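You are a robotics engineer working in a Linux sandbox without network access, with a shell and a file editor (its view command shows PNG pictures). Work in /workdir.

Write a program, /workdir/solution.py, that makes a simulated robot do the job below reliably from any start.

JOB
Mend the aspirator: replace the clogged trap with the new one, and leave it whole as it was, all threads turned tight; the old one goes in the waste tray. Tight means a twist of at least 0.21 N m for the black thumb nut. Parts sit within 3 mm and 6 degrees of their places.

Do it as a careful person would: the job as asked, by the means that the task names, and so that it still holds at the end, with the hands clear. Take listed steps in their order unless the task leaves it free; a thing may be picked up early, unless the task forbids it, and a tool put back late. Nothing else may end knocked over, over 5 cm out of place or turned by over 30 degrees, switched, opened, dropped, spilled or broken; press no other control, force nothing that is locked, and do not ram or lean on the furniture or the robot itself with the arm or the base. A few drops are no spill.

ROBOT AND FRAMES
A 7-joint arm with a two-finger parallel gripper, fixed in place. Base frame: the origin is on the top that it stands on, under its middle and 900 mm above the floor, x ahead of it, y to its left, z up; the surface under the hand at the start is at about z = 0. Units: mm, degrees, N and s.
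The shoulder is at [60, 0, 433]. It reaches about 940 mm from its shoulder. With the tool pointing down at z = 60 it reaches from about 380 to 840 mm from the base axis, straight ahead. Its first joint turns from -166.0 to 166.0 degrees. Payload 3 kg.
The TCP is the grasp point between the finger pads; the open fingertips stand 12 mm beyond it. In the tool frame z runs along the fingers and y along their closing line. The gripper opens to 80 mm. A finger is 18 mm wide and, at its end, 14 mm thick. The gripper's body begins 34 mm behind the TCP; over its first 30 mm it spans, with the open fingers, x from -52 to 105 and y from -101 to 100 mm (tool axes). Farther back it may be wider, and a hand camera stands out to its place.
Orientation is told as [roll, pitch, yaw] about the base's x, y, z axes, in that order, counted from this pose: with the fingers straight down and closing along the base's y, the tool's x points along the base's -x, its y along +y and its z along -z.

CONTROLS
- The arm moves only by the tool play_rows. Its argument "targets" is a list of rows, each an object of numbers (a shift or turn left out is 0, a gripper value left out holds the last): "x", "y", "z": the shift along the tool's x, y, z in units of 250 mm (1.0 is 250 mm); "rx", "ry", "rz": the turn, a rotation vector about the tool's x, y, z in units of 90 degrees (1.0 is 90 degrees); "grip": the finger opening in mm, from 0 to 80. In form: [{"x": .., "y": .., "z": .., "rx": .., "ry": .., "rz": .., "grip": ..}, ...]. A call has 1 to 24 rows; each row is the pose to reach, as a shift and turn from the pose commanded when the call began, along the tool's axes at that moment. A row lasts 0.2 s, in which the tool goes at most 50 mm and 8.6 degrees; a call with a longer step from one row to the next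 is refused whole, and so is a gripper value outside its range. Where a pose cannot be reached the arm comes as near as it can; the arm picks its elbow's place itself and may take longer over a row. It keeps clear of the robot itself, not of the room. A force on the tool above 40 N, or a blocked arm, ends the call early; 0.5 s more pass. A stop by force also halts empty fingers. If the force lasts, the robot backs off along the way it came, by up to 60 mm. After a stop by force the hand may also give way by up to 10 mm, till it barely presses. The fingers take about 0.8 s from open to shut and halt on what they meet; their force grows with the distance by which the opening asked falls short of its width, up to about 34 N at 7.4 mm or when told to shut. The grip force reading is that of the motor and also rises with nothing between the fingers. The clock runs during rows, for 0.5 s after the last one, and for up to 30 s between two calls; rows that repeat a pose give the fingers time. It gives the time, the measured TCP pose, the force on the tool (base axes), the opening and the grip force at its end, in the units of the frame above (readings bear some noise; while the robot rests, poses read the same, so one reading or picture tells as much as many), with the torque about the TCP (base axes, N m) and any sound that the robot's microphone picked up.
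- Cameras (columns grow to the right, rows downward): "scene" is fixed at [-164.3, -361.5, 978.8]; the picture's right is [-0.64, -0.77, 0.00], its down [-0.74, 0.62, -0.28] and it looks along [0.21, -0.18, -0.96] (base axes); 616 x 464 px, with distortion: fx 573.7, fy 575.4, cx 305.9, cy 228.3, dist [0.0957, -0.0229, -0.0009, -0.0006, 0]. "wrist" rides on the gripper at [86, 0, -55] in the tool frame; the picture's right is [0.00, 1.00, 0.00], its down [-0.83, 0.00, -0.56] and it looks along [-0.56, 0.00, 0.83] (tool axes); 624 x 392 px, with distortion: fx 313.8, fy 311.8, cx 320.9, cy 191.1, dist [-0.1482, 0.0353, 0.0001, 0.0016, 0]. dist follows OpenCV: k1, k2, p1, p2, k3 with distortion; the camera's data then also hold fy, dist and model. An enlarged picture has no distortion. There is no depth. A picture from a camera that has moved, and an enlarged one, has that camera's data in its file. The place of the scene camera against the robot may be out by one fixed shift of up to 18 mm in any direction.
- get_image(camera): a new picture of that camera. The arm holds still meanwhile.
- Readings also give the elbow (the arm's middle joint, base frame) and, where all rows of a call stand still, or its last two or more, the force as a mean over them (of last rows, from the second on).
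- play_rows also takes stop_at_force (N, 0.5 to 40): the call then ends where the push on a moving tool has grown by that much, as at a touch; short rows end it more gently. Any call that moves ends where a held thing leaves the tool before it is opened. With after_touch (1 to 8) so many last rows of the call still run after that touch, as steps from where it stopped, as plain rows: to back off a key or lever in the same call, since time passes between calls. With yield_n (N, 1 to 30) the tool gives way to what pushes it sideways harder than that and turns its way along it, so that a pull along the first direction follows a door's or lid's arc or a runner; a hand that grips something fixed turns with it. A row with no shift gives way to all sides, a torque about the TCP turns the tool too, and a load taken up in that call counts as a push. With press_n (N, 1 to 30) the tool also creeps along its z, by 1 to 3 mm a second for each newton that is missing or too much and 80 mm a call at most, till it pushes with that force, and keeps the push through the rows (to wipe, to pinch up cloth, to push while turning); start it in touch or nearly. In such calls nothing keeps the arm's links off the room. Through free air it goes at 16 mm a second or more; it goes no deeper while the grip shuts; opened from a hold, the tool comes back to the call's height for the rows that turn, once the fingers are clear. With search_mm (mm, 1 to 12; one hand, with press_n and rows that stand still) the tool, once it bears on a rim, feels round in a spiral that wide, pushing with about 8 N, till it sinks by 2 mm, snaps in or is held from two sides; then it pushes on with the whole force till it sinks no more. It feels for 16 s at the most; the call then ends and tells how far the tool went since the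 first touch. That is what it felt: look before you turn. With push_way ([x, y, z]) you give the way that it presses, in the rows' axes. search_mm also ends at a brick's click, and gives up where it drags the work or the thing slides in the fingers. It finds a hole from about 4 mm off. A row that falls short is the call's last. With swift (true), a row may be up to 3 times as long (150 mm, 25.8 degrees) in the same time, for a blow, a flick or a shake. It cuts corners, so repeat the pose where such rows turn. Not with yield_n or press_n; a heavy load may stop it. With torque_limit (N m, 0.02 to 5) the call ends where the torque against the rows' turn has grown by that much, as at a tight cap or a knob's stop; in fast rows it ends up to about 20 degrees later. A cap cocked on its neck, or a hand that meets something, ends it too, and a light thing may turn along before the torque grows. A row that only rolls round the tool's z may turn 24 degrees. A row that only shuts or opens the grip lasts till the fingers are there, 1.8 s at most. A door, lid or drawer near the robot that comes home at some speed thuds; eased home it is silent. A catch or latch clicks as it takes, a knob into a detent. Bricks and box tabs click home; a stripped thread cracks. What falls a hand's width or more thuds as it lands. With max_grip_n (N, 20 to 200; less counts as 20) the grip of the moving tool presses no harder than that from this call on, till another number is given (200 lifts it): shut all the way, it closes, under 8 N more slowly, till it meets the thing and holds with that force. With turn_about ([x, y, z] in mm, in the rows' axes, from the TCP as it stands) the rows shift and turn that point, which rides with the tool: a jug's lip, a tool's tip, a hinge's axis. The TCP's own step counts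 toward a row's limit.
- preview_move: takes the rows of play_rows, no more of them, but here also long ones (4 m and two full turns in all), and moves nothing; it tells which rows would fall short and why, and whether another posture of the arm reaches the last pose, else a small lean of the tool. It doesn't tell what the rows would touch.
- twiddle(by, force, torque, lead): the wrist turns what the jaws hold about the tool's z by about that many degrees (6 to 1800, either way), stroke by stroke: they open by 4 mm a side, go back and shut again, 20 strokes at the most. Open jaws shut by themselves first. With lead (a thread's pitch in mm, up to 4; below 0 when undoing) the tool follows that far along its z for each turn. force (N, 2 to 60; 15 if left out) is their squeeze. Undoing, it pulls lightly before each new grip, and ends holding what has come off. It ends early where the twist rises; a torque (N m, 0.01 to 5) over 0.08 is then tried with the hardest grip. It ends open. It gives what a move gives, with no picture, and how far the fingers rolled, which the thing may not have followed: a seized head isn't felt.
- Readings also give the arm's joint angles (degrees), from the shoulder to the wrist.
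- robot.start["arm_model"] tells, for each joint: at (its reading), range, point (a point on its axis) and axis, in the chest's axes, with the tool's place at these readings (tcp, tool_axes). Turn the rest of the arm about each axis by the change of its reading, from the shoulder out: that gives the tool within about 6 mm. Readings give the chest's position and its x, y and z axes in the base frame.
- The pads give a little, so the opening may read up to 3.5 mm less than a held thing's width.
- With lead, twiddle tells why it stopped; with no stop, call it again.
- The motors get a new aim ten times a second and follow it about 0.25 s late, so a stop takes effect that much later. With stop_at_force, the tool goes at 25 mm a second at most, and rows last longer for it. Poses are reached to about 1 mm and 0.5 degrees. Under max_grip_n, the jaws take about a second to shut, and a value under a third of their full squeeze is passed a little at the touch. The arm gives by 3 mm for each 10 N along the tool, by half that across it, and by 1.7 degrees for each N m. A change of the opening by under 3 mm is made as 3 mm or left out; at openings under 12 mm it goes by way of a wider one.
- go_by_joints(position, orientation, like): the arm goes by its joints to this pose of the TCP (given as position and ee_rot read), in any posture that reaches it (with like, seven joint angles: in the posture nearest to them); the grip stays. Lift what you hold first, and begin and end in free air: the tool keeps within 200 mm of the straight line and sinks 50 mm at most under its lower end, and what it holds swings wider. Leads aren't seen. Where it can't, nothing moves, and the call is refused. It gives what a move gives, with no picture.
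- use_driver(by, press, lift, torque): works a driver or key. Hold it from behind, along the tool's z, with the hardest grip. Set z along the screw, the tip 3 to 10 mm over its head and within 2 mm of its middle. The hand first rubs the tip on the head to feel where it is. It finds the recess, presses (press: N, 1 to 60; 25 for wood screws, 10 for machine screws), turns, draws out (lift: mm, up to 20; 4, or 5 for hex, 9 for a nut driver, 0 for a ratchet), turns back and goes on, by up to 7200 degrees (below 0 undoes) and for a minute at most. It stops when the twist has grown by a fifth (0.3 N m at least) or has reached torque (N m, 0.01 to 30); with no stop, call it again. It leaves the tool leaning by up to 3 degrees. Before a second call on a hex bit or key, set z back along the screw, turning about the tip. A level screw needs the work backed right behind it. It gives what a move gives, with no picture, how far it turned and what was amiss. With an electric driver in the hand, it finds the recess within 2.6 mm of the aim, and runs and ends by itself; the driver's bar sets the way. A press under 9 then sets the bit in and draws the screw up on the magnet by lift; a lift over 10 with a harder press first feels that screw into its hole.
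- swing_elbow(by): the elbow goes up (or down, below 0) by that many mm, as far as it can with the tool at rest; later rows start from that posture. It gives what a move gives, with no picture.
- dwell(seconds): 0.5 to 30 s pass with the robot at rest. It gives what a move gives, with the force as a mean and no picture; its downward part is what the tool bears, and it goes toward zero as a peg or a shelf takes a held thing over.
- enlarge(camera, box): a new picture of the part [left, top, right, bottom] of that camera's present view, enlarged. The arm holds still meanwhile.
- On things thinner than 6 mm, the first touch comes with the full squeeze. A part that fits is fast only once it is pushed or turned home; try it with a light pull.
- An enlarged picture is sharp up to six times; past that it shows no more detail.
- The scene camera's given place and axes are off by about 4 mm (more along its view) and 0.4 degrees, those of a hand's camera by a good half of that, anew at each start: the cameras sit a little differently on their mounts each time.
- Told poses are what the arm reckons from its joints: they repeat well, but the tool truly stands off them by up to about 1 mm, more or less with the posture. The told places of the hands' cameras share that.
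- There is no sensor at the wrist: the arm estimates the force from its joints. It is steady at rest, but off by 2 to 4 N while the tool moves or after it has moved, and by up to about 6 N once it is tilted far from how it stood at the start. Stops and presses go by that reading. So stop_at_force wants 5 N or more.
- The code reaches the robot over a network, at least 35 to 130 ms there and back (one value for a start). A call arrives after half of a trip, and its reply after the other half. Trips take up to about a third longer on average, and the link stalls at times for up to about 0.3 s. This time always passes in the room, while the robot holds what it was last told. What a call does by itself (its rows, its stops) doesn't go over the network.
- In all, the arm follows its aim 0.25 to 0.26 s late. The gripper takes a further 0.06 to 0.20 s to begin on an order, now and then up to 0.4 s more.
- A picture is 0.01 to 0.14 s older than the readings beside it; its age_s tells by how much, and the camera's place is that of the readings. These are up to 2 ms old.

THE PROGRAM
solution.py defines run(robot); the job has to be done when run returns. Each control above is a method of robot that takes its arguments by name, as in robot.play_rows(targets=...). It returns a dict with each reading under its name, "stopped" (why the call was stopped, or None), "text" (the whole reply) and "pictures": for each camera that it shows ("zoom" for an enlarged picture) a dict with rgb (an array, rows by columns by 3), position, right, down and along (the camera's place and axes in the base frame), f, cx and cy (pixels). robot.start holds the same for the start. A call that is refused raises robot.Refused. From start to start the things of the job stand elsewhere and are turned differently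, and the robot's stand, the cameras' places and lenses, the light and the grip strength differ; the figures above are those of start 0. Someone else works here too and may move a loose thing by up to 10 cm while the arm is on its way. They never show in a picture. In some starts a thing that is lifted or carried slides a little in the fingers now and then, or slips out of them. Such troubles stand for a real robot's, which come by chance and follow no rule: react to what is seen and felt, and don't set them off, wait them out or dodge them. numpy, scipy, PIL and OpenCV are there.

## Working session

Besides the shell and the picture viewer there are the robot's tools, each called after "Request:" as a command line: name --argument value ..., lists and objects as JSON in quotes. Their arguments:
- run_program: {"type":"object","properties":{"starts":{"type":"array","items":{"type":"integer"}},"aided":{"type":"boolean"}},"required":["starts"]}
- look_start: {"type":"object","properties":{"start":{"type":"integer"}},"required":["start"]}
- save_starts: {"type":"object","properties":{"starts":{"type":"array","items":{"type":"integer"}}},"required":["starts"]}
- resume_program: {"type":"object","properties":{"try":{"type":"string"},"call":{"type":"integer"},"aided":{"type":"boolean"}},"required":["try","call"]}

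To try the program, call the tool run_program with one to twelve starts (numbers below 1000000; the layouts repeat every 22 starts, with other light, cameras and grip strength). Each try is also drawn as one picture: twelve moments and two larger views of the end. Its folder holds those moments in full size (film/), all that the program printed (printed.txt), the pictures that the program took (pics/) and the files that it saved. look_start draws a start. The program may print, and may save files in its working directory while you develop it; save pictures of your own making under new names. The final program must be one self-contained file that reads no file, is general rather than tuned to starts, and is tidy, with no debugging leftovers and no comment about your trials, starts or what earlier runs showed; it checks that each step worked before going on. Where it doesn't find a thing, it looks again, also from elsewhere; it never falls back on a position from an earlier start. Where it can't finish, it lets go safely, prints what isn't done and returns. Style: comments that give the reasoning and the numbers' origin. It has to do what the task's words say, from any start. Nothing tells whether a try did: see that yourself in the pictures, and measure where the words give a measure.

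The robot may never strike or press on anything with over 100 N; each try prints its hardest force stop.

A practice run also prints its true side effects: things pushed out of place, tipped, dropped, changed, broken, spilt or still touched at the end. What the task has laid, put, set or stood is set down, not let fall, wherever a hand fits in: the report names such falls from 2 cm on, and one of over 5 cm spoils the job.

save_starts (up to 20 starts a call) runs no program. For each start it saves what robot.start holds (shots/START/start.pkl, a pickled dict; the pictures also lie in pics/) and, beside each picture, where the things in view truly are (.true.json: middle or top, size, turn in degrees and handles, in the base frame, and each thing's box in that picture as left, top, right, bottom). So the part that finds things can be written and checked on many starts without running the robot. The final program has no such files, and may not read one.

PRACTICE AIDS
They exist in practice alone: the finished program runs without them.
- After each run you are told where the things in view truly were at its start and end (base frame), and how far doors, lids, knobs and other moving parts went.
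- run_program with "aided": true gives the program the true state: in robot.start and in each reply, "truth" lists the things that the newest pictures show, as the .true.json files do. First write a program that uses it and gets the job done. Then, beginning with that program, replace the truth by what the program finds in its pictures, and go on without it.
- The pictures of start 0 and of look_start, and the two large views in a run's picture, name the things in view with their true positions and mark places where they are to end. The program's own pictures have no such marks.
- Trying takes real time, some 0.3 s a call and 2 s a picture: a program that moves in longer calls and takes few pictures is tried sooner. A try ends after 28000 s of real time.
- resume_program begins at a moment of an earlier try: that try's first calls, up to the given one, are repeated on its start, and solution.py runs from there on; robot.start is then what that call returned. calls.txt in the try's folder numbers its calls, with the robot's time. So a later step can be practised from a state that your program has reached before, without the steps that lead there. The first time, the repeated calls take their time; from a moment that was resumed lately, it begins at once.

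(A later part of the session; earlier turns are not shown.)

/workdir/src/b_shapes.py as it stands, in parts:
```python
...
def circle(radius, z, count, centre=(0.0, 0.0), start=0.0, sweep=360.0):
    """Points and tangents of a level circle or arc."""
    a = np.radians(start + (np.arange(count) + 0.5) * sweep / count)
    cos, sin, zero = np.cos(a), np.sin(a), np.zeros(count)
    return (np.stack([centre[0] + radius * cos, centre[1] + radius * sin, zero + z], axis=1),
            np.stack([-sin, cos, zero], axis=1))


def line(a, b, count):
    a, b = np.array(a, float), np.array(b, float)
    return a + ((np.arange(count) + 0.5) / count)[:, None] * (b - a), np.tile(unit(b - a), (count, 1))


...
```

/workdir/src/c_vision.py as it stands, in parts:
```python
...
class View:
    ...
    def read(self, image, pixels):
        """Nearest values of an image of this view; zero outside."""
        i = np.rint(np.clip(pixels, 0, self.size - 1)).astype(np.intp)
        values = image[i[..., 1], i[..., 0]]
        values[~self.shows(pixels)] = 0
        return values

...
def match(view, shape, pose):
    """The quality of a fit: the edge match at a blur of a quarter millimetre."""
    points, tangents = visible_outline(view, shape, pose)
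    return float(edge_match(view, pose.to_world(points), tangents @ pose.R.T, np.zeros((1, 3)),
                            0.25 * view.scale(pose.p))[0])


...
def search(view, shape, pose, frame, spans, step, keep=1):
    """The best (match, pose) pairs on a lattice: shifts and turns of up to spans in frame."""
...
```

View /workdir/runs/014_start26/film.png

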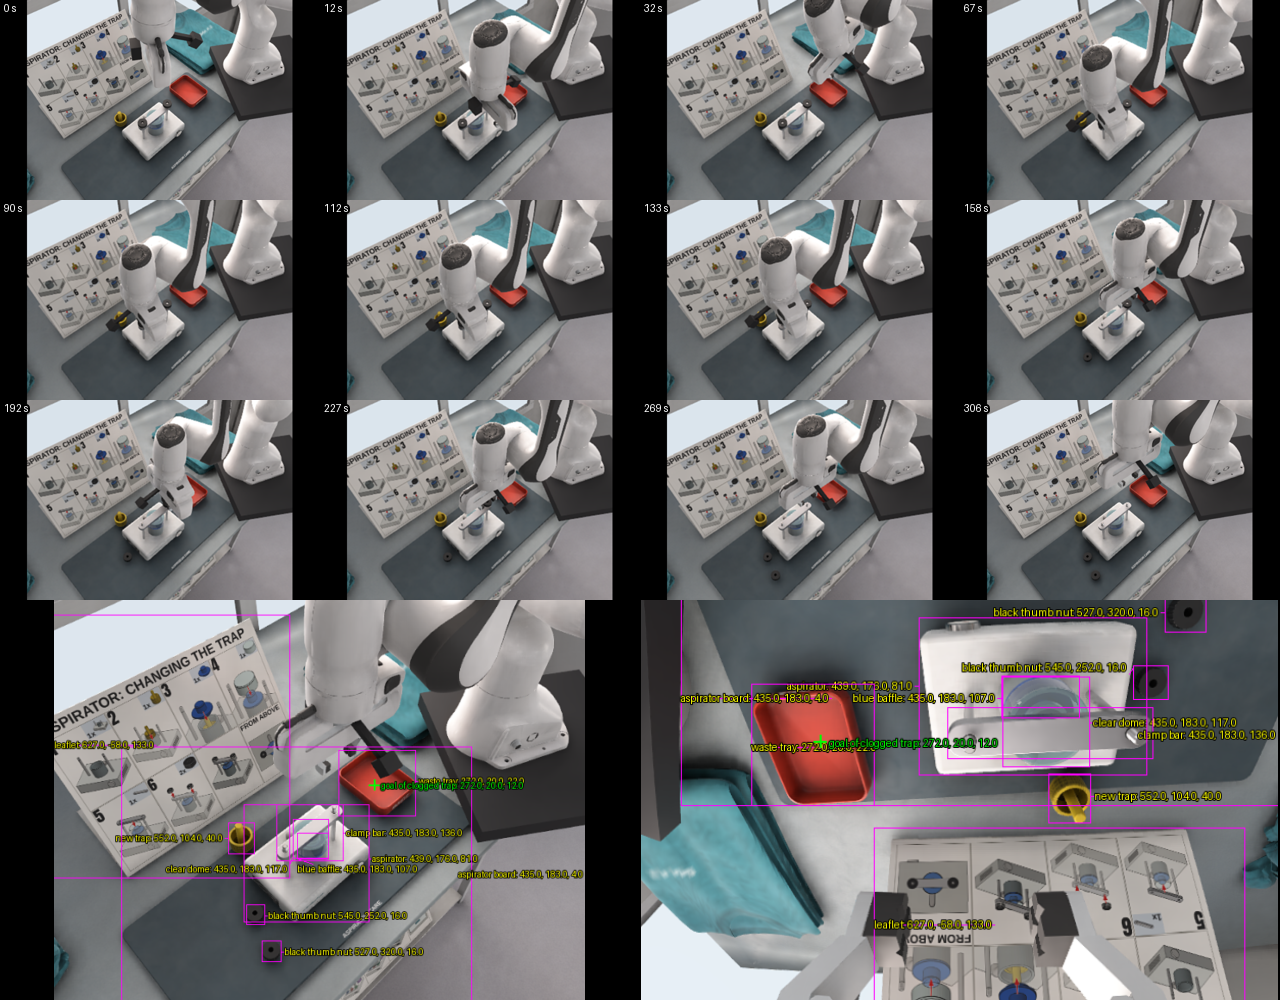

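```bash
cd /workdir && n=$(grep -n "back_off" runs/014_start26/trace.txt | head -1 | cut -d: -f1); sed -n "$((n-22)),$((n+6))p" runs/014_start26/trace.txt | cut -c1-260; echo; grep -v "^  fit" runs/014_start26/trace.txt | grep -i "above\|force on" | cut -c1-260; tail -60 runs/014_start26/calls.txt | head -14 | cut -c1-200
```

```text
215.5 take/unscrew/stroke/roll [54.1, 0.0, 161.9] [-0.1, -0.1, -158.4] F [-3.6, -0.7, 4.1] T 0.03 w 29.2 q [40, 159]  
219.1 take/unscrew/roll [53.7, 0.7, 161.1] [0.2, 0.2, -61.4] F [-0.9, -0.5, -1.0] T -0.1 w 40.2 q [-9, 161]  
  fit 34 take/unscrew/follow_nut/see NUT q 0.79 board [53.73, 0.05, 147.14] d [-0.27, 0.05, 0.27] tilt 0.0 hand [0.56, -0.1, 13.96]
219.9 take/unscrew/follow_nut/move [53.7, 0.1, 162.3] [0.2, 0.1, -60.8] F [-0.8, -0.4, -1.0] T -0.08 w 40.2 q [-9, 161]  
223.1 take/unscrew/stroke/roll [54.0, -0.1, 162.9] [0.2, -0.1, -158.8] F [-0.8, -1.7, 1.1] T 0.03 w 29.2 q [36, 159]  
226.3 take/unscrew/roll [54.1, 0.4, 162.3] [0.0, -0.1, -61.4] F [-1.8, 0.7, -0.6] T -0.07 w 40.0 q [-8, 161]  
  fit 35 take/unscrew/follow_nut/see NUT q 0.83 board [53.86, -0.0, 147.88] d [-0.14, -0.0, -0.17] tilt 0.0 hand [0.45, 0.25, 14.42]
227.2 take/unscrew/follow_nut/move [53.8, 0.2, 163.5] [0.0, -0.1, -60.9] F [-1.9, 0.7, -0.8] T -0.1 w 40.0 q [-8, 161]  
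230.3 take/unscrew/stroke/roll [53.8, -0.2, 163.6] [0.0, 0.2, -158.4] F [-1.0, -1.4, 4.9] T 0.02 w 28.3 q [35, 160]  
231.1 take/unscrew/close_on/grip [53.8, -0.2, 163.6] [0.0, 0.2, -158.5] F [-1.2, -1.3, 5.2] T 0.02 w 28.3 q [35, 160]  
232.4 take/unscrew/rise/move [53.7, -0.3, 167.7] [0.1, 0.1, -158.9] F [-0.3, -0.1, 0.9] T 0.06 w 28.3 q [37, 160]  
234.2 take/unscrew/rise/move [54.1, 0.1, 180.2] [0.1, 0.1, -159.0] F [-0.1, -0.4, -0.7] T -0.06 w 28.3 q [44, 161]  
  fit 36 park/measure_hold NUT q 0.70 board [54.17, -0.01, 164.78] d [0.0, -0.38, 0.61] tilt 0.1 hand [-0.15, -0.11, 15.42]
  fit 36 park/measure_hold NUT q 0.71 board [53.84, 0.04, 165.02] d [0.34, -0.4, 0.37] tilt 0.3 hand [0.18, -0.13, 15.18]
235.7 park/go/travel/rise/move [53.9, 0.1, 194.0] [0.1, 0.1, -159.0] F [-0.7, 0.4, -1.1] T -0.08 w 28.3 q [51, 162]  
237.4 park/go/travel/move [-150.6, -69.6, 194.4] [-0.1, 0.1, -158.5] F [-1.7, 0.1, -0.1] T 0.04 w 28.3 q [37, 122]  
  fit 37 park/glance NUT q 0.74 board [-129.88, -0.25, 8.0] d [0.02, 0.08, 0.0] tilt 0.0 hand [-7.44, 72.38, 186.26]
  fit 37 park/glance TRAP q 0.90 board [-56.46, 128.79, 8.0] d [-0.71, 0.72, 0.0] tilt 0.0 hand [-54.94, 213.04, 185.93]
239.0 park/set_down/go/travel/move [-150.3, -70.4, 51.4] [-0.2, 0.1, -158.6] F [-0.9, 0.3, -0.5] T -0.09 w 28.3 q [23, 114]  
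  fit 38 park/set_down/measure_hold NUT q 0.82 board [-150.12, -70.41, 36.0] d [0.0, 0.2, -0.02] tilt 0.2 hand [-0.15, 0.09, 15.4]
  fit 38 park/set_down/measure_hold NUT q 0.82 board [-150.12, -70.39, 36.02] d [0.0, 0.22, -0.05] tilt 0.2 hand [-0.15, 0.11, 15.38]
240.8 park/set_down/move [-151.7, -71.0, 37.3] [-0.3, 0.2, -158.3] F [0.2, 0.1, -0.8] T -0.13 w 11.7 q [22, 112] stopped in row 5: the force on the tool passed its limit at 43 N (the readings are from after the stop); the c 
241.5 back_off/grip [-151.7, -71.0, 38.4] [-0.3, 0.2, -158.3] F [0.0, -0.1, -1.1] T -0.08 w 21.6 q [22, 112]  
243.7 back_off/rise/move [-151.2, -71.0, 192.2] [-0.4, 0.2, -158.4] F [-0.4, 0.3, -1.0] T 0.02 w 21.6 q [38, 122]  
247.8 take/unscrew/over_nut/go/travel/move [-39.6, -33.2, 192.2] [-0.2, -0.1, 58.1] F [-0.3, -0.6, 0.1] T -0.12 w 39.8 q [16, 146]  
251.4 take/unscrew/over_nut/go/travel/move [54.1, -1.3, 191.9] [0.2, 0.0, -61.3] F [0.0, 0.2, -0.3] T -0.03 w 39.8 q [2, 162]  
252.1 take/unscrew/over_nut/go/travel/move [54.0, -1.2, 184.8] [0.1, 0.0, -61.2] F [0.8, -0.2, 0.5] T 0.14 w 39.8 q [2, 162]  
252.9 take/unscrew/over_nut/settle/move [54.1, -1.2, 184.9] [0.1, 0.0, -61.1] F [0.7, -0.2, 0.5] T 0.13 w 39.8 q [2, 162]  
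254.8 take/unscrew/over_nut/settle [54.4, -1.6, 184.8] [0.1, 0.0, -61.1] F [0.8, 0.4, -0.2] T 0.06 w 39.8 q [2, 162]  

140.5 park/set_down/move [-129.3, -0.4, 23.2] [0.2, 0.0, -157.2] F [-0.3, 0.1, 0.7] T 0.01 w 27.4 q [9, 117] stopped in row 4: the force on the tool changed by as much as was asked; the commanded pose now lies on the ro 
240.8 park/set_down/move [-151.7, -71.0, 37.3] [-0.3, 0.2, -158.3] F [0.2, 0.1, -0.8] T -0.13 w 11.7 q [22, 112] stopped in row 5: the force on the tool passed its limit at 43 N (the readings are from after the stop); the c 
135 231.1 s play_rows
136 232.4 s play_rows
137 234.2 s play_rows
138 234.2 s enlarge
139 235.7 s play_rows
140 237.4 s play_rows
141 237.5 s get_image
142 239.0 s play_rows
143 239.0 s enlarge
144 240.8 s play_rows
145 241.5 s play_rows
146 243.7 s play_rows
147 247.8 s play_rows
148 251.4 s play_rows
```

```bash
cd /workdir && cat dev/vis.py dev/show.py; python3 dev/show.py 014_start22 2 1.0 69 68; 
```

```text
import pickle,sys,time,glob
for f in sorted(glob.glob('src/[a-z]_*.py')): exec(open(f).read())
def mk(e,mount=None):
    if 'jpg' in e: e=dict(e,rgb=cv2.imdecode(np.frombuffer(e['jpg'],np.uint8),1)[...,::-1])
    return View(e,e.get('mount',np.zeros(6)) if mount is None else mount,(Pose(*e['tool']),e['width'] or 80))
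def draw(view,items,tag=''):
    im=np.zeros((392,624,3),np.uint8); a=view.rgb[:392,:624,::-1].astype(np.uint8); im[:a.shape[0],:a.shape[1]]=a
    for shape,pose in items:
        for u in view.project(pose.to_world(visible_outline(view,shape,pose)[0])): cv2.circle(im,tuple(int(v) for v in (u*8).round()),9,(0,0,255),-1,cv2.LINE_AA,3)
    cv2.putText(im,tag,(4,14),0,0.5,(0,255,255),1); return im
def sheet(T,cols=3,name='dev/t.png',s=1):
    T=list(T)
    while len(T)%cols: T.append(np.zeros_like(T[0]))
    m=np.vstack([np.hstack(T[r:r+cols]) for r in range(0,len(T),cols)])
    cv2.imwrite(name,m if s==1 else cv2.resize(m,None,fx=s,fy=s,interpolation=cv2.INTER_AREA))
def load(r): return pickle.load(open(glob.glob(f'runs/{r}/log.pkl')[0],'rb'))
np.set_printoptions(suppress=True,precision=2,linewidth=160)
# show.py RUN cols scale idx... (idx may be RUN:idx)
exec(open('dev/vis.py').read())
T=[];C={}
for a in sys.argv[4:]:
    r,i=a.split(':') if ':' in a else (sys.argv[1],a)
    if r not in C: C[r]=load(r)
    e=C[r][int(i)]; best={}
    for f in e['fits']:
        if f[0] not in best or f[3]>best[f[0]][3]: best[f[0]]=f
    T.append(draw(mk(e),[(globals()[f[0]],Pose(f[1],f[2])) for f in best.values() if f[0]],f"{a} {e['tag'][-40:]} "+' '.join('%.2f'%f[3] for f in best.values())))
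sheet(T,int(sys.argv[2]),s=float(sys.argv[3]))
```

```bash
cd /workdir && python3 dev/show.py 014_start22 2 1.0 69 014_start23:69 014_start26:37 014_start26:38; ls runs/014_start26/pics | tail -12; ls runs/014_start26/film
```

```text
169_zoom.json
169_zoom.png
185_zoom.json
185_zoom.png
195_zoom.json
195_zoom.png
205_zoom.json
205_zoom.png
214_zoom.json
214_zoom.png
224_zoom.json
224_zoom.png
00_0s.png
01_12s.png
02_32s.png
03_67s.png
04_90s.png
05_112s.png
06_133s.png
07_158s.png
08_192s.png
09_227s.png
10_269s.png
11_306s.png
```

View /workdir/dev/t.png

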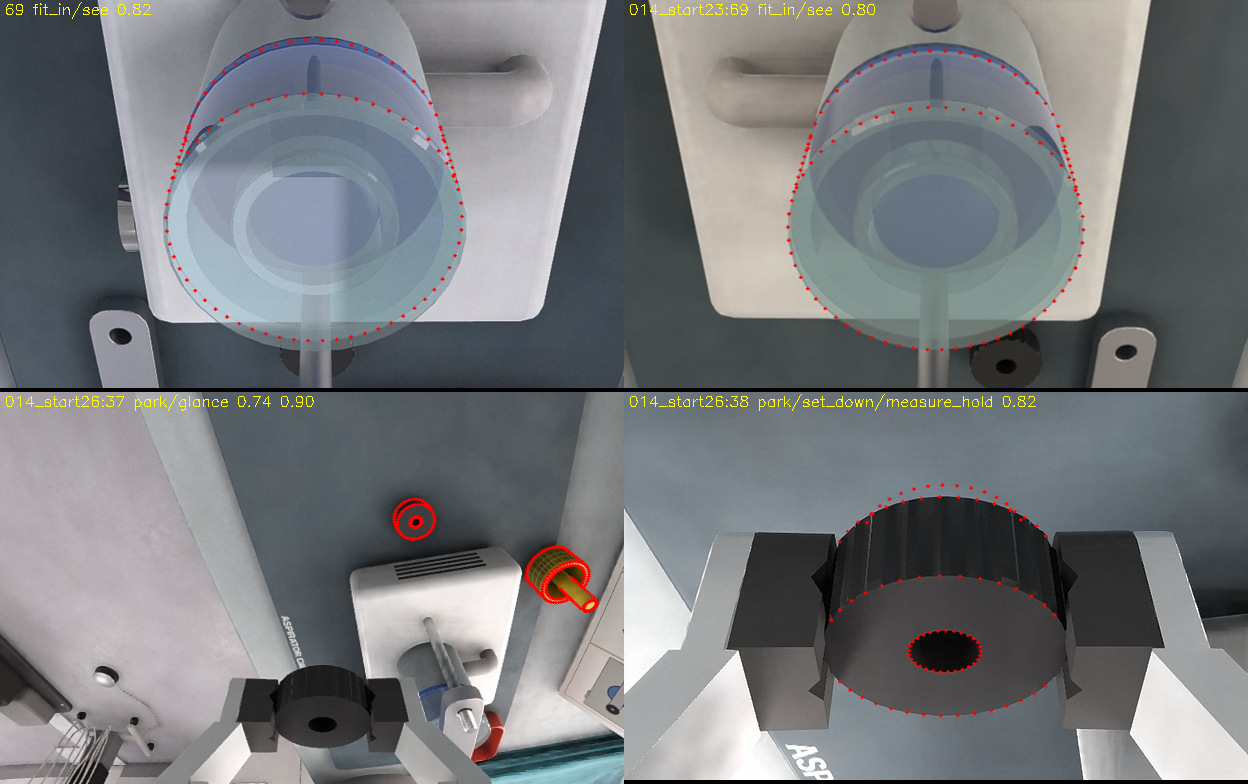

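```bash
cd /workdir && cat > dev/sumup.py <<'EOF'
# sumup.py RUN : anomalies and tightening of every start of a run
import re,sys,glob,numpy as np
for d in sorted(glob.glob(f'runs/{sys.argv[1]}_start*'),key=lambda s:int(s.split('start')[1])):
    L=open(d+'/trace.txt').read().split('\n'); out=[]; tight=[]; tw=[]; off=[]; closed=False; best={}
    for i,l in enumerate(L):
        m=re.match(r'  fit (\d+) (\S+) (\S+) q (\S+) board (\[.*?\]) d (\[.*?\]) tilt (\S+)',l)
        if m:
            k=(int(m[1]),m[2],m[3]); q=float(m[4])
            if 'glance' in m[2] or 'scan' in m[2]: k+=(i,)
            if k not in best or q>best[k][0]+0.1: best[k]=(q,eval(m[5]),eval(m[6]),float(m[7]))
            continue
        if 'limit' in l or 'left' in l or 'blocked' in l or 'short' in l or 'felt' in l or 'thud' in l or 'crack' in l: out.append('   '+l[:230])
        if 'straighten' in l and 'straighten/' not in l: out.append('   '+l[:60])
        m=re.search(r' T (\S+) w (\S+)',l)
        if m and 'tighten/' in l:
            if 'twist' in l: (tw if closed else off).append(float(m[1]))
            elif l.split()[1].endswith('tighten/grip'):
                if closed:
                    t=np.array(tw)-np.mean(off[1:]); tight.append('%d:%.2f/%.2f'%(len(t),t[-3:].mean(),t.max())); tw=[];off=[]
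                closed=not closed
    for k,(q,b,dd,t) in best.items():
        if 'calibrate' in k[1] or 'find_' in k[1] or 'scan' in k[1]: continue
        if k[2]=='DOME' and abs(dd[2]+3.2)<1 and q>0.6: continue
        if q<0.58 or np.linalg.norm(dd)>(3.5 if 'see' in k[1] or 'glance' in k[1] else 2.2): out.append(f'   fit {k[:3]} q{q} at {np.round(b).tolist()} d {dd} tilt {t}')
    print(d[5:],'tight',' '.join(tight))
    if '-q' not in sys.argv: print('\n'.join(out[:12])) if out else None
EOF
python3 dev/sumup.py 014
```

```text
014_start22 tight 
   fit (45, 'park/glance', 'TRAP') q0.56 at [-232.0, 103.0, 8.0] d [-1.74, 1.03, 0.0] tilt 0.0
   fit (49, 'park/glance', 'NUT') q0.26 at [-130.0, -69.0, 8.0] d [0.21, 0.6, 0.0] tilt 0.0
014_start23 tight 3:0.36/0.44 4:0.42/0.55 4:0.41/0.49
   145.2 park/go/travel/straighten [-140.7, -30.2, 274.0] [0.0,
   167.4 take/unscrew/over_nut/go/travel/straighten [54.0, 0.5,
   557.8 take/go/travel/straighten [-139.0, -30.4, 271.1] [0.2,
   fit (45, 'park/glance', 'BAR') q0.0 at [-193.0, -83.0, 8.0] d [-3.0, -3.0, 0.0] tilt 0.0
   fit (49, 'park/glance', 'NUT') q0.0 at [-142.0, -33.0, 8.0] d [-3.0, -3.0, 0.0] tilt 0.0
   fit (73, 'fit_in/lower_onto/measure_hold', 'BAR') q0.73 at [1.0, -0.0, 165.0] d [0.09, 0.02, 2.26] tilt 0.1
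014_start24 tight 19:0.47/0.56 4:0.42/0.50 14:0.42/0.54
   429.3 fit_in/lower_onto/go/travel/straighten [-0.7, -0.0, 32
   601.8 take/go/travel/straighten [-139.3, -41.5, 271.2] [0.0,
   fit (49, 'park/glance', 'NUT') q0.0 at [127.0, -82.0, 8.0] d [-3.0, -3.0, 0.0] tilt 0.0
   fit (64, 'fit_in/lower_onto/park/glance', 'NUT') q0.06 at [-141.0, -38.0, 8.0] d [-1.76, 2.36, 0.0] tilt 0.0
014_start25 tight 23:0.39/0.43 12:0.37/0.49 8:0.46/0.61
   148.8 park/go/travel/straighten [-130.2, -10.2, 274.0] [-0.1
   170.8 take/unscrew/over_nut/go/travel/straighten [53.7, 0.0,
   430.4 fit_in/lower_onto/go/travel/straighten [0.1, -0.7, 321
   677.1 take/go/travel/straighten [131.0, -78.6, 270.8] [0.2, 
   fit (25, 'park/glance', 'TRAP') q0.0 at [-254.0, 70.0, 8.0] d [-3.0, -3.0, 0.0] tilt 0.0
   fit (45, 'park/glance', 'NUT') q0.56 at [-129.0, -9.0, 8.0] d [-0.0, 0.19, 0.0] tilt 0.0
   fit (49, 'park/glance', 'NUT') q0.0 at [-132.0, -12.0, 8.0] d [-3.0, -3.0, 0.0] tilt 0.0
   fit (49, 'park/glance', 'DOME') q0.54 at [-169.0, 60.0, 8.0] d [0.07, -0.04, 0.0] tilt 0.0
014_start26 tight 
   240.8 park/set_down/move [-151.7, -71.0, 37.3] [-0.3, 0.2, -158.3] F [0.2, 0.1, -0.8] T -0.13 w 11.7 q [22, 112] stopped in row 5: the force on the tool passed its limit at 43 N (the readings are from after the stop); the c 
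   fit (39, 'take/unscrew/follow_nut/see', 'NUT') q0.01 at [55.0, 0.0, 146.0] d [1.05, 0.25, -2.45] tilt 0.0
   fit (40, 'take/unscrew/follow_nut/see', 'NUT') q-0.0 at [55.0, 1.0, 146.0] d [0.85, 1.02, -2.97] tilt 0.0
   fit (41, 'take/unscrew/follow_nut/see', 'NUT') q0.02 at [55.0, -1.0, 147.0] d [0.99, -0.61, -1.38] tilt 0.0
   fit (42, 'take/unscrew/follow_nut/see', 'NUT') q0.01 at [54.0, 1.0, 146.0] d [-0.28, 1.1, -3.05] tilt 0.0
   fit (43, 'take/unscrew/follow_nut/see', 'NUT') q-0.02 at [53.0, -1.0, 148.0] d [-0.88, -0.9, -1.1] tilt 0.0
014_start27 tight 24:0.43/0.49 19:0.39/0.47 4:0.40/0.63
   411.5 fit_in/lower_onto/go/travel/straighten [0.1, -0.1, 320
   655.2 take/go/travel/straighten [130.5, -79.5, 270.8] [-0.2,
   fit (25, 'park/glance', 'TRAP') q0.37 at [-222.0, 89.0, 8.0] d [-1.0, 0.46, 0.0] tilt 0.0
   fit (49, 'park/glance', 'NUT') q0.0 at [127.0, -83.0, 8.0] d [-3.0, -3.0, 0.0] tilt 0.0
014_start28 tight 36:0.18/0.38 36:0.25/0.49 14:0.41/0.51 15:0.51/0.59 7:0.42/0.46
   142.0 park/go/travel/straighten [131.0, 0.0, 274.4] [0.2, 0.
   163.4 take/unscrew/over_nut/go/travel/straighten [54.5, -0.1
   248.4 park/go/travel/straighten [129.8, -69.8, 274.7] [0.4, 
   413.2 fit_in/lower_onto/go/travel/straighten [-0.3, -0.2, 31
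   fit (49, 'park/glance', 'NUT') q0.56 at [129.0, -1.0, 8.0] d [-0.08, -0.4, 0.0] tilt 0.0
   fit (49, 'park/glance', 'NUT') q0.52 at [129.0, -70.0, 8.0] d [-1.1, -0.24, 0.0] tilt 0.0
014_start29 tight 13:0.40/0.49 17:0.37/0.45 8:0.46/0.57
   144.9 park/go/travel/straighten [-130.7, -20.7, 274.4] [0.1,
   167.8 take/unscrew/over_nut/go/travel/straighten [53.7, 0.3,
   670.1 take/go/travel/straighten [128.6, -80.2, 271.1] [-0.1,
   fit (45, 'park/glance', 'TRAP') q0.52 at [-165.0, 129.0, 8.0] d [-0.52, 0.97, 0.0] tilt 0.0
   fit (49, 'park/glance', 'NUT') q0.0 at [126.0, -83.0, 8.0] d [-3.0, -3.0, 0.0] tilt 0.0
   fit (64, 'fit_in/lower_onto/park/glance', 'DOME') q0.0 at [-161.0, -84.0, 8.0] d [-3.0, -3.0, 0.0] tilt 0.0
014_start30 tight 24:0.36/0.50 10:0.42/0.49 3:0.52/0.57
   236.2 park/go/travel/straighten [128.7, -79.9, 274.1] [0.0, 
   fit (25, 'park/glance', 'TRAP') q0.0 at [-229.0, 86.0, 8.0] d [-3.0, -3.0, 0.0] tilt 0.0
   fit (49, 'park/glance', 'TRAP') q0.42 at [-227.0, 90.0, 8.0] d [-0.41, 0.9, 0.0] tilt 0.0
014_start31 tight 36:0.24/0.37 36:0.13/0.40 23:0.40/0.46 16:0.37/0.41 36:-0.03/0.52 9:0.40/0.52
   36.3 find_kit/search_for/go/travel/straighten [170.1, -19.9,
   153.7 park/go/travel/straighten [-129.4, -10.6, 274.0] [0.2,
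   176.4 take/unscrew/over_nut/go/travel/straighten [53.9, -0.5
   271.6 park/go/travel/straighten [129.9, -79.9, 274.4] [0.0, 
   fit (25, 'park/glance', 'TRAP') q0.0 at [-227.0, 73.0, 8.0] d [-3.0, -3.0, 0.0] tilt 0.0
   fit (49, 'park/glance', 'NUT') q0.47 at [-130.0, -10.0, 8.0] d [-0.46, 0.05, 0.0] tilt 0.0
   fit (49, 'park/glance', 'TRAP') q0.53 at [-224.0, 76.0, 8.0] d [0.21, 0.4, 0.0] tilt 0.0
014_start32 tight 20:0.44/0.48 26:0.38/0.45 21:0.44/0.52
   141.5 park/go/travel/straighten [130.3, 0.5, 273.7] [-0.2, 0
   162.4 take/unscrew/over_nut/go/travel/straighten [53.6, -0.5
   248.2 park/go/travel/straighten [-129.3, -69.7, 274.0] [0.1,
   fit (49, 'park/glance', 'NUT') q0.0 at [126.0, -5.0, 8.0] d [-3.0, -3.0, 0.0] tilt 0.0
   fit (49, 'park/glance', 'BAR') q0.0 at [186.0, -83.0, 8.0] d [-3.0, -3.0, 0.0] tilt 0.0
014_start33 tight 36:0.19/0.23 11:0.39/0.41 21:0.38/0.51 36:0.27/0.58 36:0.16/0.45 36:0.25/0.46 6:0.54/0.63
   fit (25, 'park/glance', 'TRAP') q0.0 at [-247.0, 77.0, 8.0] d [-3.0, -3.0, 0.0] tilt 0.0
   fit (45, 'park/glance', 'NUT') q0.5 at [-140.0, -20.0, 8.0] d [0.24, -0.42, 0.0] tilt 0.0
```

```bash
cd /workdir && cat > dev/tw.py <<'EOF'
import re,sys,glob,numpy as np
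import cv2
rows=[]
for r in sys.argv[1:]:
    L=open(f'runs/{r}/trace.txt').read().split('\n'); im=np.full((150,1500,3),255,np.uint8); x=5; zs=[]
    Y=lambda t:int(120-t*130)
    for t in (0,0.21,0.5): cv2.line(im,(0,Y(t)),(1500,Y(t)),(200,200,200),1)
    for l in L:
        if 'tighten/follow_nut/see' in l: z=eval(re.search(r'board (\[.*?\])',l)[1]); cv2.putText(im,'%+d:%.1f'%(np.sign(z[0]),z[2]-141),(x-25,146 if len(zs)%2 else 12),0,0.4,(0,0,0),1); zs.append(z)
        m=re.search(r' T (\S+) w (\S+)',l)
        if m and 'tighten/twist' in l:
            w=float(m[2]); t=float(m[1])
            cv2.circle(im,(x,Y(t)),2,(255,0,0) if w>35 else (0,0,255),-1)
            if w<35: cv2.circle(im,(x,int(60-(w-27)*15)),1,(0,160,0),-1)
            x+=5
        elif m and l.split()[1].endswith('tighten/grip') and float(m[2])>35: cv2.line(im,(x,0),(x,150),(0,0,0),1); x+=30
    cv2.putText(im,r,(1380,20),0,0.5,(0,0,0),1); rows.append(im)
cv2.imwrite('dev/t.png',np.vstack(rows))
EOF
python3 dev/tw.py 014_start{23,24,25,28,31,32,33}
```

```text
(no output)
```

View /workdir/dev/t.png

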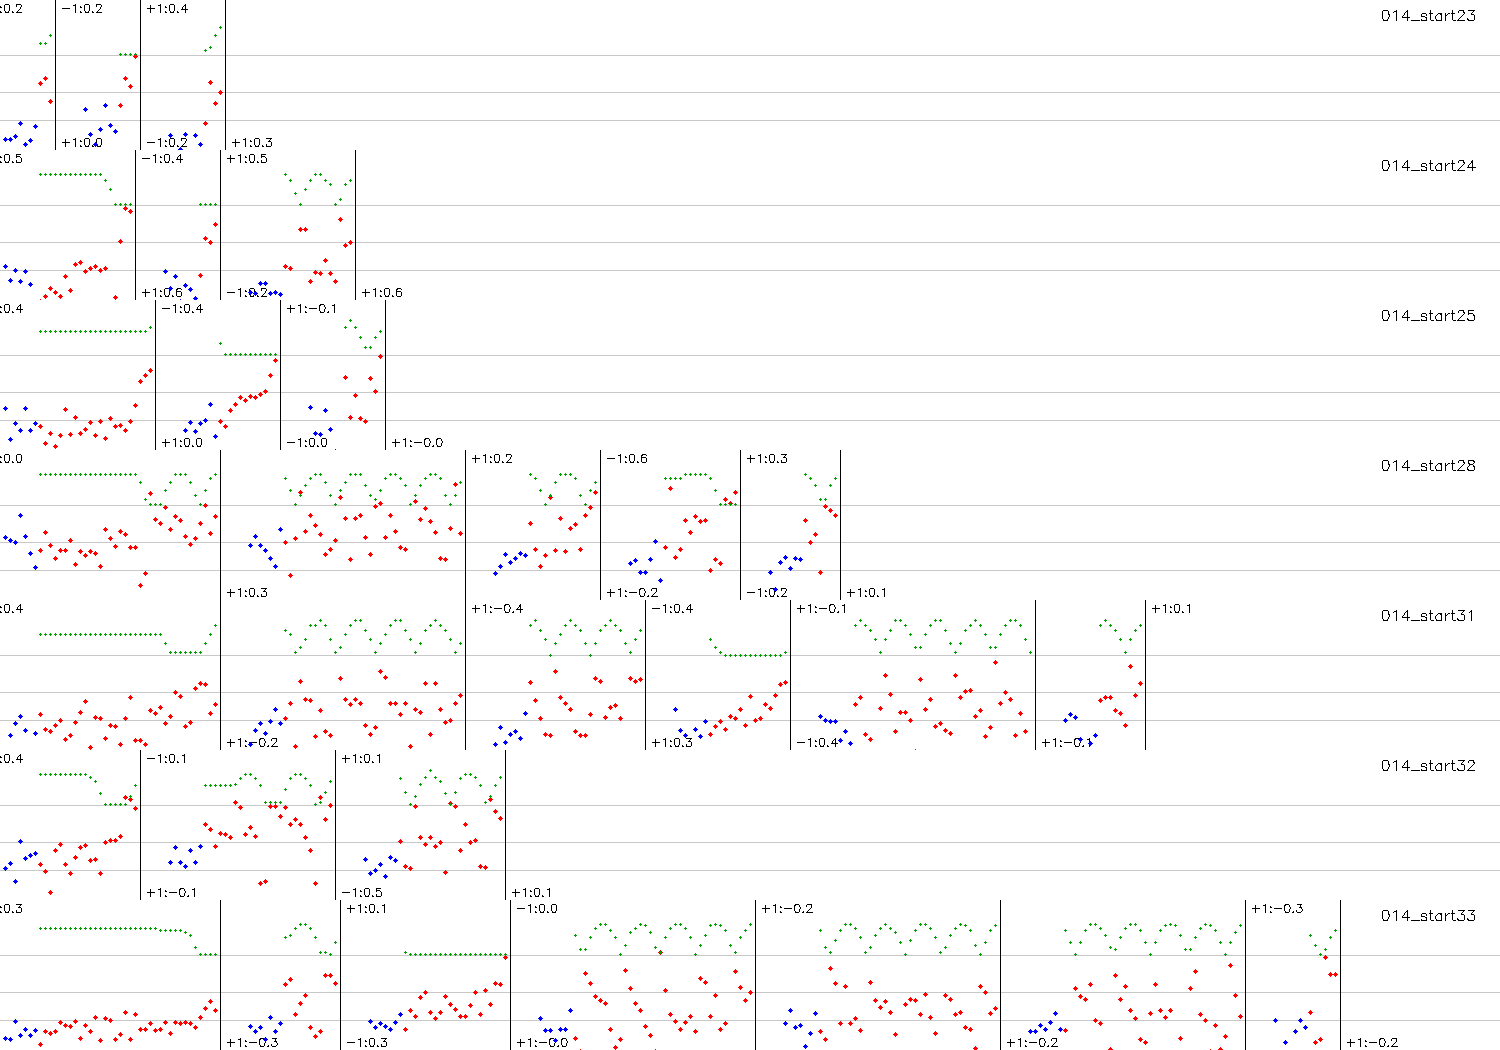

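```bash
cd /workdir && for s in 24 29; do n=$(grep -n "lower_onto/park" runs/014_start$s/trace.txt | head -1 | cut -d: -f1); sed -n "$((n-12)),$((n+1))p" runs/014_start$s/trace.txt | cut -c1-170; echo; done; for s in 27 28; do grep -E "park/set_down/let_go/grip|take/close_on/grip" runs/014_start$s/trace.txt | cut -c1-130; echo; done; grep -A3 -B6 "wiggle_down/move" runs/014_start29/trace.txt | cut -c1-200 | head -24
```

```text
451.4 take/go/travel/move [129.9, 100.2, 56.6] [0.2, 20.1, -39.4] F [-1.2, -1.6, 0.7] T -0.16 w 42.9 q [19, 143]  
452.2 take/settle/move [130.1, 100.3, 56.8] [0.3, 20.0, -39.5] F [-1.2, -1.6, 0.7] T -0.19 w 42.9 q [19, 143]  
454.2 take/settle [129.9, 100.9, 56.6] [0.3, 20.0, -39.5] F [-0.7, -1.3, 0.2] T -0.21 w 42.9 q [19, 143]  
456.3 take/settle [130.2, 100.2, 56.5] [0.3, 20.0, -39.5] F [-1.2, -0.6, 0.0] T -0.31 w 42.9 q [19, 143]  
  fit 61 take/see BAFFLE q 0.89 board [130.22, 100.17, 8.23] d [0.28, 0.16, 0.38] tilt 0.0 hand [-16.44, -0.27, 45.38]
458.1 take/move [130.5, 100.6, 35.7] [0.2, 20.0, -39.5] F [-1.2, 0.1, -0.1] T -0.1 w 42.9 q [18, 141]  
459.0 take/settle/move [130.4, 100.7, 35.9] [0.3, 20.0, -39.5] F [-1.2, 0.2, -0.2] T -0.08 w 42.9 q [18, 141]  
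461.0 take/settle [130.0, 100.4, 35.6] [0.3, 20.0, -39.5] F [-1.7, -0.2, 0.6] T -0.11 w 42.9 q [18, 141]  
462.8 take/close_on/grip [130.0, 100.4, 35.5] [0.3, 20.0, -39.5] F [-1.6, -0.3, 0.7] T -0.1 w 24.8 q [18, 141]  
464.4 take/rise/move [130.2, 100.2, 55.9] [0.2, 20.0, -39.5] F [-1.3, -1.0, 1.1] T -0.17 w 24.8 q [19, 143]  
  fit 62 fit_in/lower_onto/measure_hold BAFFLE q 0.90 board [130.14, 100.26, 28.33] d [-0.0, 0.19, -0.08] tilt 0.1 hand [-9.53, -0.01, 25.88]
  fit 62 fit_in/lower_onto/measure_hold BAFFLE q 0.90 board [130.17, 100.21, 28.26] d [0.03, 0.17, 0.0] tilt 0.3 hand [-9.5, -0.02, 25.96]
  fit 63 fit_in/lower_onto/park/measure_hold BAFFLE q 0.89 board [130.05, 100.26, 28.38] d [0.0, 0.09, -0.06] tilt 0.1 hand [-9.53, 0.08, 25.82]
  fit 63 fit_in/lower_onto/park/measure_hold BAFFLE q 0.88 board [130.07, 100.3, 28.11] d [-0.12, 0.07, 0.19] tilt 0.3 hand [-9.65, 0.06, 26.07]

435.2 take/settle/move [131.1, 99.0, 56.9] [0.1, 7.9, -16.9] F [1.9, 0.1, -1.0] T 0.03 w 42.8 q [5, 145]  
437.2 take/settle [131.2, 99.4, 56.9] [0.1, 7.9, -16.9] F [1.4, -1.2, -2.3] T -0.02 w 42.8 q [5, 145]  
  fit 61 take/see BAFFLE q 0.90 board [130.84, 99.37, 7.94] d [-0.26, -0.38, 0.05] tilt 0.0 hand [-6.8, 0.28, 48.48]
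439.0 take/move [131.0, 99.9, 36.0] [0.1, 7.9, -16.9] F [-0.3, -0.9, -0.8] T -0.07 w 42.8 q [6, 143]  
439.9 take/settle/move [131.0, 99.8, 36.0] [0.1, 7.9, -16.9] F [-0.4, -1.1, -0.7] T -0.05 w 42.8 q [6, 143]  
441.9 take/settle [131.1, 99.5, 35.8] [0.1, 7.9, -16.9] F [1.1, -0.6, -1.6] T -0.1 w 42.8 q [6, 143]  
443.9 take/settle [131.4, 99.5, 35.6] [0.1, 7.9, -16.9] F [-0.1, 1.1, -1.6] T 0.11 w 42.8 q [6, 143]  
445.9 take/settle [131.0, 99.3, 35.4] [0.1, 7.9, -16.9] F [0.7, -1.0, -1.8] T 0.03 w 42.8 q [6, 143]  
447.1 take/close_on/grip [131.0, 99.2, 35.4] [0.1, 7.9, -16.9] F [0.9, -1.3, -1.9] T 0.02 w 24.5 q [6, 143]  
448.7 take/rise/move [131.4, 98.7, 55.6] [0.1, 7.9, -16.9] F [0.2, -0.2, -2.1] T -0.16 w 24.5 q [5, 145]  
  fit 62 fit_in/lower_onto/measure_hold BAFFLE q 0.91 board [130.96, 98.5, 28.73] d [0.0, 0.63, -0.64] tilt 0.0 hand [-3.66, 0.43, 26.62]
  fit 62 fit_in/lower_onto/measure_hold BAFFLE q 0.91 board [130.97, 98.68, 28.33] d [-0.22, 0.56, -0.28] tilt 0.4 hand [-3.88, 0.35, 26.99]
  fit 63 fit_in/lower_onto/park/measure_hold BAFFLE q 0.90 board [130.93, 98.49, 28.76] d [-0.0, 0.03, -0.04] tilt 0.0 hand [-3.66, 0.46, 26.59]
  fit 63 fit_in/lower_onto/park/measure_hold BAFFLE q 0.90 board [130.93, 98.69, 28.35] d [-0.24, -0.04, 0.34] tilt 0.3 hand [-3.9, 0.38, 26.97]

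149.8 park/set_down/let_go/grip [-130.4, 0.4, 23.2] [0.0, -0.1, -104.7] F [-0.7, -1.3, -0.1] T 0.08 w 46.0 q [32, 92]  
250.7 park/set_down/let_go/grip [130.0, -79.7, 23.1] [0.1, 0.0, -105.3] F [1.5, -1.6, -0.2] T -0.06 w 46.0 q [24, 136]  
276.7 take/close_on/grip [0.4, 0.2, 144.5] [-0.2, -0.2, 82.3] F [1.6, -1.4, -0.3] T -0.06 w 23.4 q [21, 132]  
288.8 park/set_down/let_go/grip [-199.8, -60.4, 21.5] [-0.3, 0.1, 52.4] F [-0.3, -0.6, -0.8] T -0.04 w 41.3 q [14, 72]  
309.2 take/close_on/grip [0.1, 0.5, 124.1] [0.1, 0.3, 82.3] F [1.6, -1.1, 0.3] T 0.01 w 57.3 q [19, 130]  
321.4 park/set_down/let_go/grip [-179.7, 29.6, 28.9] [-0.1, 0.3, 22.3] F [-0.3, -2.4, -0.5] T 0.01 w 80.0 q [9, 80]  
337.2 take/close_on/grip [0.3, -0.2, 118.9] [0.1, -0.1, 82.1] F [0.9, -1.4, -0.8] T 0.02 w 25.4 q [18, 130]  
349.4 park/set_down/let_go/grip [129.8, 98.7, 35.6] [0.3, 0.2, -8.2] F [1.8, 0.4, -1.1] T 0.0 w 43.3 q [-1, 145]  
367.9 take/close_on/grip [-0.2, -0.3, 115.9] [0.4, -0.2, 82.3] F [-1.1, -0.8, 0.2] T -0.01 w 11.7 q [21, 130]  
402.3 take/close_on/grip [-222.1, 89.1, 69.7] [0.1, -0.3, 32.1] F [1.2, 0.1, 0.1] T 0.1 w 11.7 q [21, 66]  
447.2 take/close_on/grip [130.0, 99.4, 36.0] [0.0, -4.0, 21.9] F [0.9, -1.0, 0.0] T 0.17 w 24.6 q [-6, 146]  
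479.3 take/close_on/grip [-180.1, 29.8, 29.0] [0.0, 0.0, 22.3] F [0.5, -1.4, -1.5] T -0.04 w 58.1 q [-1, 81]  
517.3 take/close_on/grip [-199.9, -60.1, 22.1] [0.0, 0.2, 52.2] F [1.0, -3.0, 0.7] T -0.06 w 23.4 q [2, 73]  
564.9 take/close_on/grip [-130.1, -0.0, 23.5] [0.1, 0.1, -108.0] F [-0.4, -0.6, -2.3] T 0.02 w 27.3 q [26, 93]  
672.0 take/close_on/grip [129.8, -79.6, 22.8] [-0.4, 0.0, -107.7] F [-0.8, -1.9, 1.1] T 0.03 w 27.3 q [0, 147]  

149.2 park/set_down/let_go/grip [129.7, -0.7, 23.8] [0.2, -0.1, 97.5] F [-0.9, -1.0, -0.3] T -0.11 w 46.2 q [0, 99]  
255.3 park/set_down/let_go/grip [129.6, -70.0, 23.0] [0.0, 0.3, 97.5] F [0.3, -0.3, 1.1] T 0.33 w 45.9 q [0, 99]  
275.5 take/close_on/grip [0.5, -0.0, 144.6] [0.3, -0.1, -80.1] F [0.4, -1.7, -0.4] T 0.09 w 23.5 q [-22, 134]  
286.6 park/set_down/let_go/grip [-130.1, -109.5, 21.6] [0.4, -0.3, -80.4] F [-0.4, -0.3, -1.0] T 0.07 w 41.4 q [8, 141]  
302.0 take/close_on/grip [0.7, -0.2, 123.6] [0.0, 0.0, -80.1] F [-1.3, -1.6, -1.7] T -0.11 w 57.4 q [-22, 133]  
315.8 park/set_down/let_go/grip [-161.2, -19.4, 28.8] [0.0, -0.3, 69.9] F [-0.7, -1.1, -0.6] T 0.01 w 80.1 q [12, 152]  
341.1 take/close_on/grip [0.3, -0.2, 118.7] [0.2, 0.1, -79.7] F [-1.1, -0.4, 0.6] T 0.11 w 25.2 q [-31, 131]  
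351.7 park/set_down/let_go/grip [200.6, -69.3, 35.7] [0.2, 0.1, -79.7] F [1.3, 0.1, -1.2] T -0.05 w 43.4 q [-28, 77]  
373.2 take/close_on/grip [-0.4, -0.3, 115.9] [0.2, 0.1, -79.7] F [-0.6, -1.9, -1.0] T 0.24 w 11.8 q [-30, 131]  
403.9 take/close_on/grip [-139.3, 127.1, 70.1] [0.0, -0.1, 0.1] F [-0.2, 0.0, -0.8] T 0.12 w 12.0 q [0, 148]  
449.9 take/close_on/grip [199.8, -69.7, 36.0] [0.0, -0.2, -50.0] F [-0.5, 0.8, -0.2] T -0.07 w 24.6 q [-14, 79]  
487.9 take/close_on/grip [-161.5, -19.3, 29.4] [0.1, 0.1, 70.2] F [-1.5, 0.3, -0.5] T 0.01 w 58.0 q [6, 154]  
519.8 take/close_on/grip [-131.3, -108.9, 22.6] [0.0, 0.0, -80.4] F [-0.9, -0.3, 0.3] T -0.01 w 23.5 q [7, 143]  
564.1 take/close_on/grip [128.3, -0.5, 22.1] [-0.2, 0.0, 90.1] F [-0.8, -0.2, -1.0] T 0.13 w 28.0 q [0, 100]  
661.2 take/close_on/grip [128.9, -69.7, 22.9] [-0.1, -0.4, 100.1] F [1.2, -1.2, 1.6] T 0.1 w 28.3 q [1, 99]  

  fit 78 fit_in/lower_onto/measure_hold BAR q 0.82 board [-1.79, -0.62, 165.66] d [-1.41, 0.36, 1.27] tilt 0.7 hand [-1.64, 0.29, 14.73]
535.9 fit_in/lower_onto/settle/move [-0.0, 0.1, 169.8] [-0.1, 0.2, 52.8] F [0.1, -0.1, -1.0] T -0.18 w 23.4 q [6, 135]  
537.9 fit_in/lower_onto/settle [-0.3, 0.3, 169.9] [-0.1, 0.2, 52.8] F [-0.5, -1.0, -0.9] T -0.12 w 23.4 q [6, 135]  
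539.9 fit_in/lower_onto/settle [0.9, 0.6, 169.7] [-0.1, 0.2, 52.8] F [0.7, 1.0, -3.2] T -0.34 w 23.4 q [6, 135]  
541.9 fit_in/lower_onto/settle [-0.3, -0.0, 169.8] [0.0, -0.3, 52.8] F [-0.3, 0.0, -1.9] T -0.17 w 23.4 q [6, 135]  
542.7 fit_in/lower_onto/settle/move [0.6, 0.3, 169.3] [-0.1, 0.2, 52.8] F [-0.8, -0.3, -1.1] T -0.14 w 23.4 q [6, 135]  
544.0 fit_in/lower_onto/wiggle_down/move [0.1, 0.3, 166.2] [-0.1, 0.2, 52.8] F [-1.5, -2.8, -0.4] T -0.15 w 23.4 q [6, 135] stopped in row 3: the force on the tool changed by as much as was asked; the
545.0 back_off/rise/move [0.3, -0.5, 193.1] [-0.1, 0.2, 52.8] F [-0.3, 1.0, -4.2] T -0.08 w 23.4 q [7, 135]  
  fit 79 fit_in/lower_onto/measure_hold BAR q 0.77 board [0.09, -0.43, 179.62] d [-0.05, -0.19, 0.01] tilt 0.0 hand [-0.24, -0.03, 13.48]
  fit 79 fit_in/lower_onto/measure_hold BAR q 0.79 board [-0.98, -0.42, 178.51] d [-1.12, -0.19, 1.11] tilt 0.8 hand [-1.31, -0.04, 14.58]
546.3 fit_in/lower_onto/go/travel/move [-0.1, -0.1, 180.9] [-0.1, 0.2, 52.8] F [-1.3, -0.5, -1.9] T -0.13 w 23.4 q [6, 135]  
  fit 80 fit_in/lower_onto/measure_hold BAR q 0.81 board [-0.33, -0.32, 167.18] d [-0.03, 0.23, 0.23] tilt 0.2 hand [-0.27, 0.2, 13.72]
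  fit 80 fit_in/lower_onto/measure_hold BAR q 0.81 board [-1.11, -0.4, 166.41] d [-0.82, 0.31, 1.01] tilt 0.7 hand [-1.06, 0.28, 14.49]
547.5 fit_in/lower_onto/settle/move [0.2, 0.1, 170.2] [-0.1, 0.3, 52.7] F [2.5, -0.1, -2.1] T -0.02 w 23.4 q [6, 135]  
549.5 fit_in/lower_onto/settle [0.4, -0.0, 170.5] [-0.1, 0.4, 52.8] F [1.5, -0.2, -2.6] T -0.1 w 23.4 q [6, 135]  
551.3 fit_in/lower_onto/wiggle_down/move [0.7, 0.5, 156.9] [-0.1, 0.4, 52.8] F [-0.9, -1.2, -0.8] T -0.1 w 23.4 q [6, 134]  
555.5 fit_in/lower_onto/wiggle_down [1.2, -0.0, 153.9] [-0.1, 0.4, 52.4] F [0.4, -1.6, -1.9] T 0.1 w 23.4 q [6, 134]  
559.8 fit_in/lower_onto/wiggle_down [-0.0, 0.6, 152.2] [-0.1, 0.6, 52.7] F [-1.9, -2.7, -2.3] T -0.11 w 23.4 q [6, 134]  
561.7 fit_in/lower_onto/move [0.4, 0.5, 144.8] [-0.1, 0.5, 52.8] F [1.0, -1.7, -0.2] T 0.04 w 23.4 q [5, 134] stopped in row 6: the force on the tool changed by as much as was asked; the commanded pos
```

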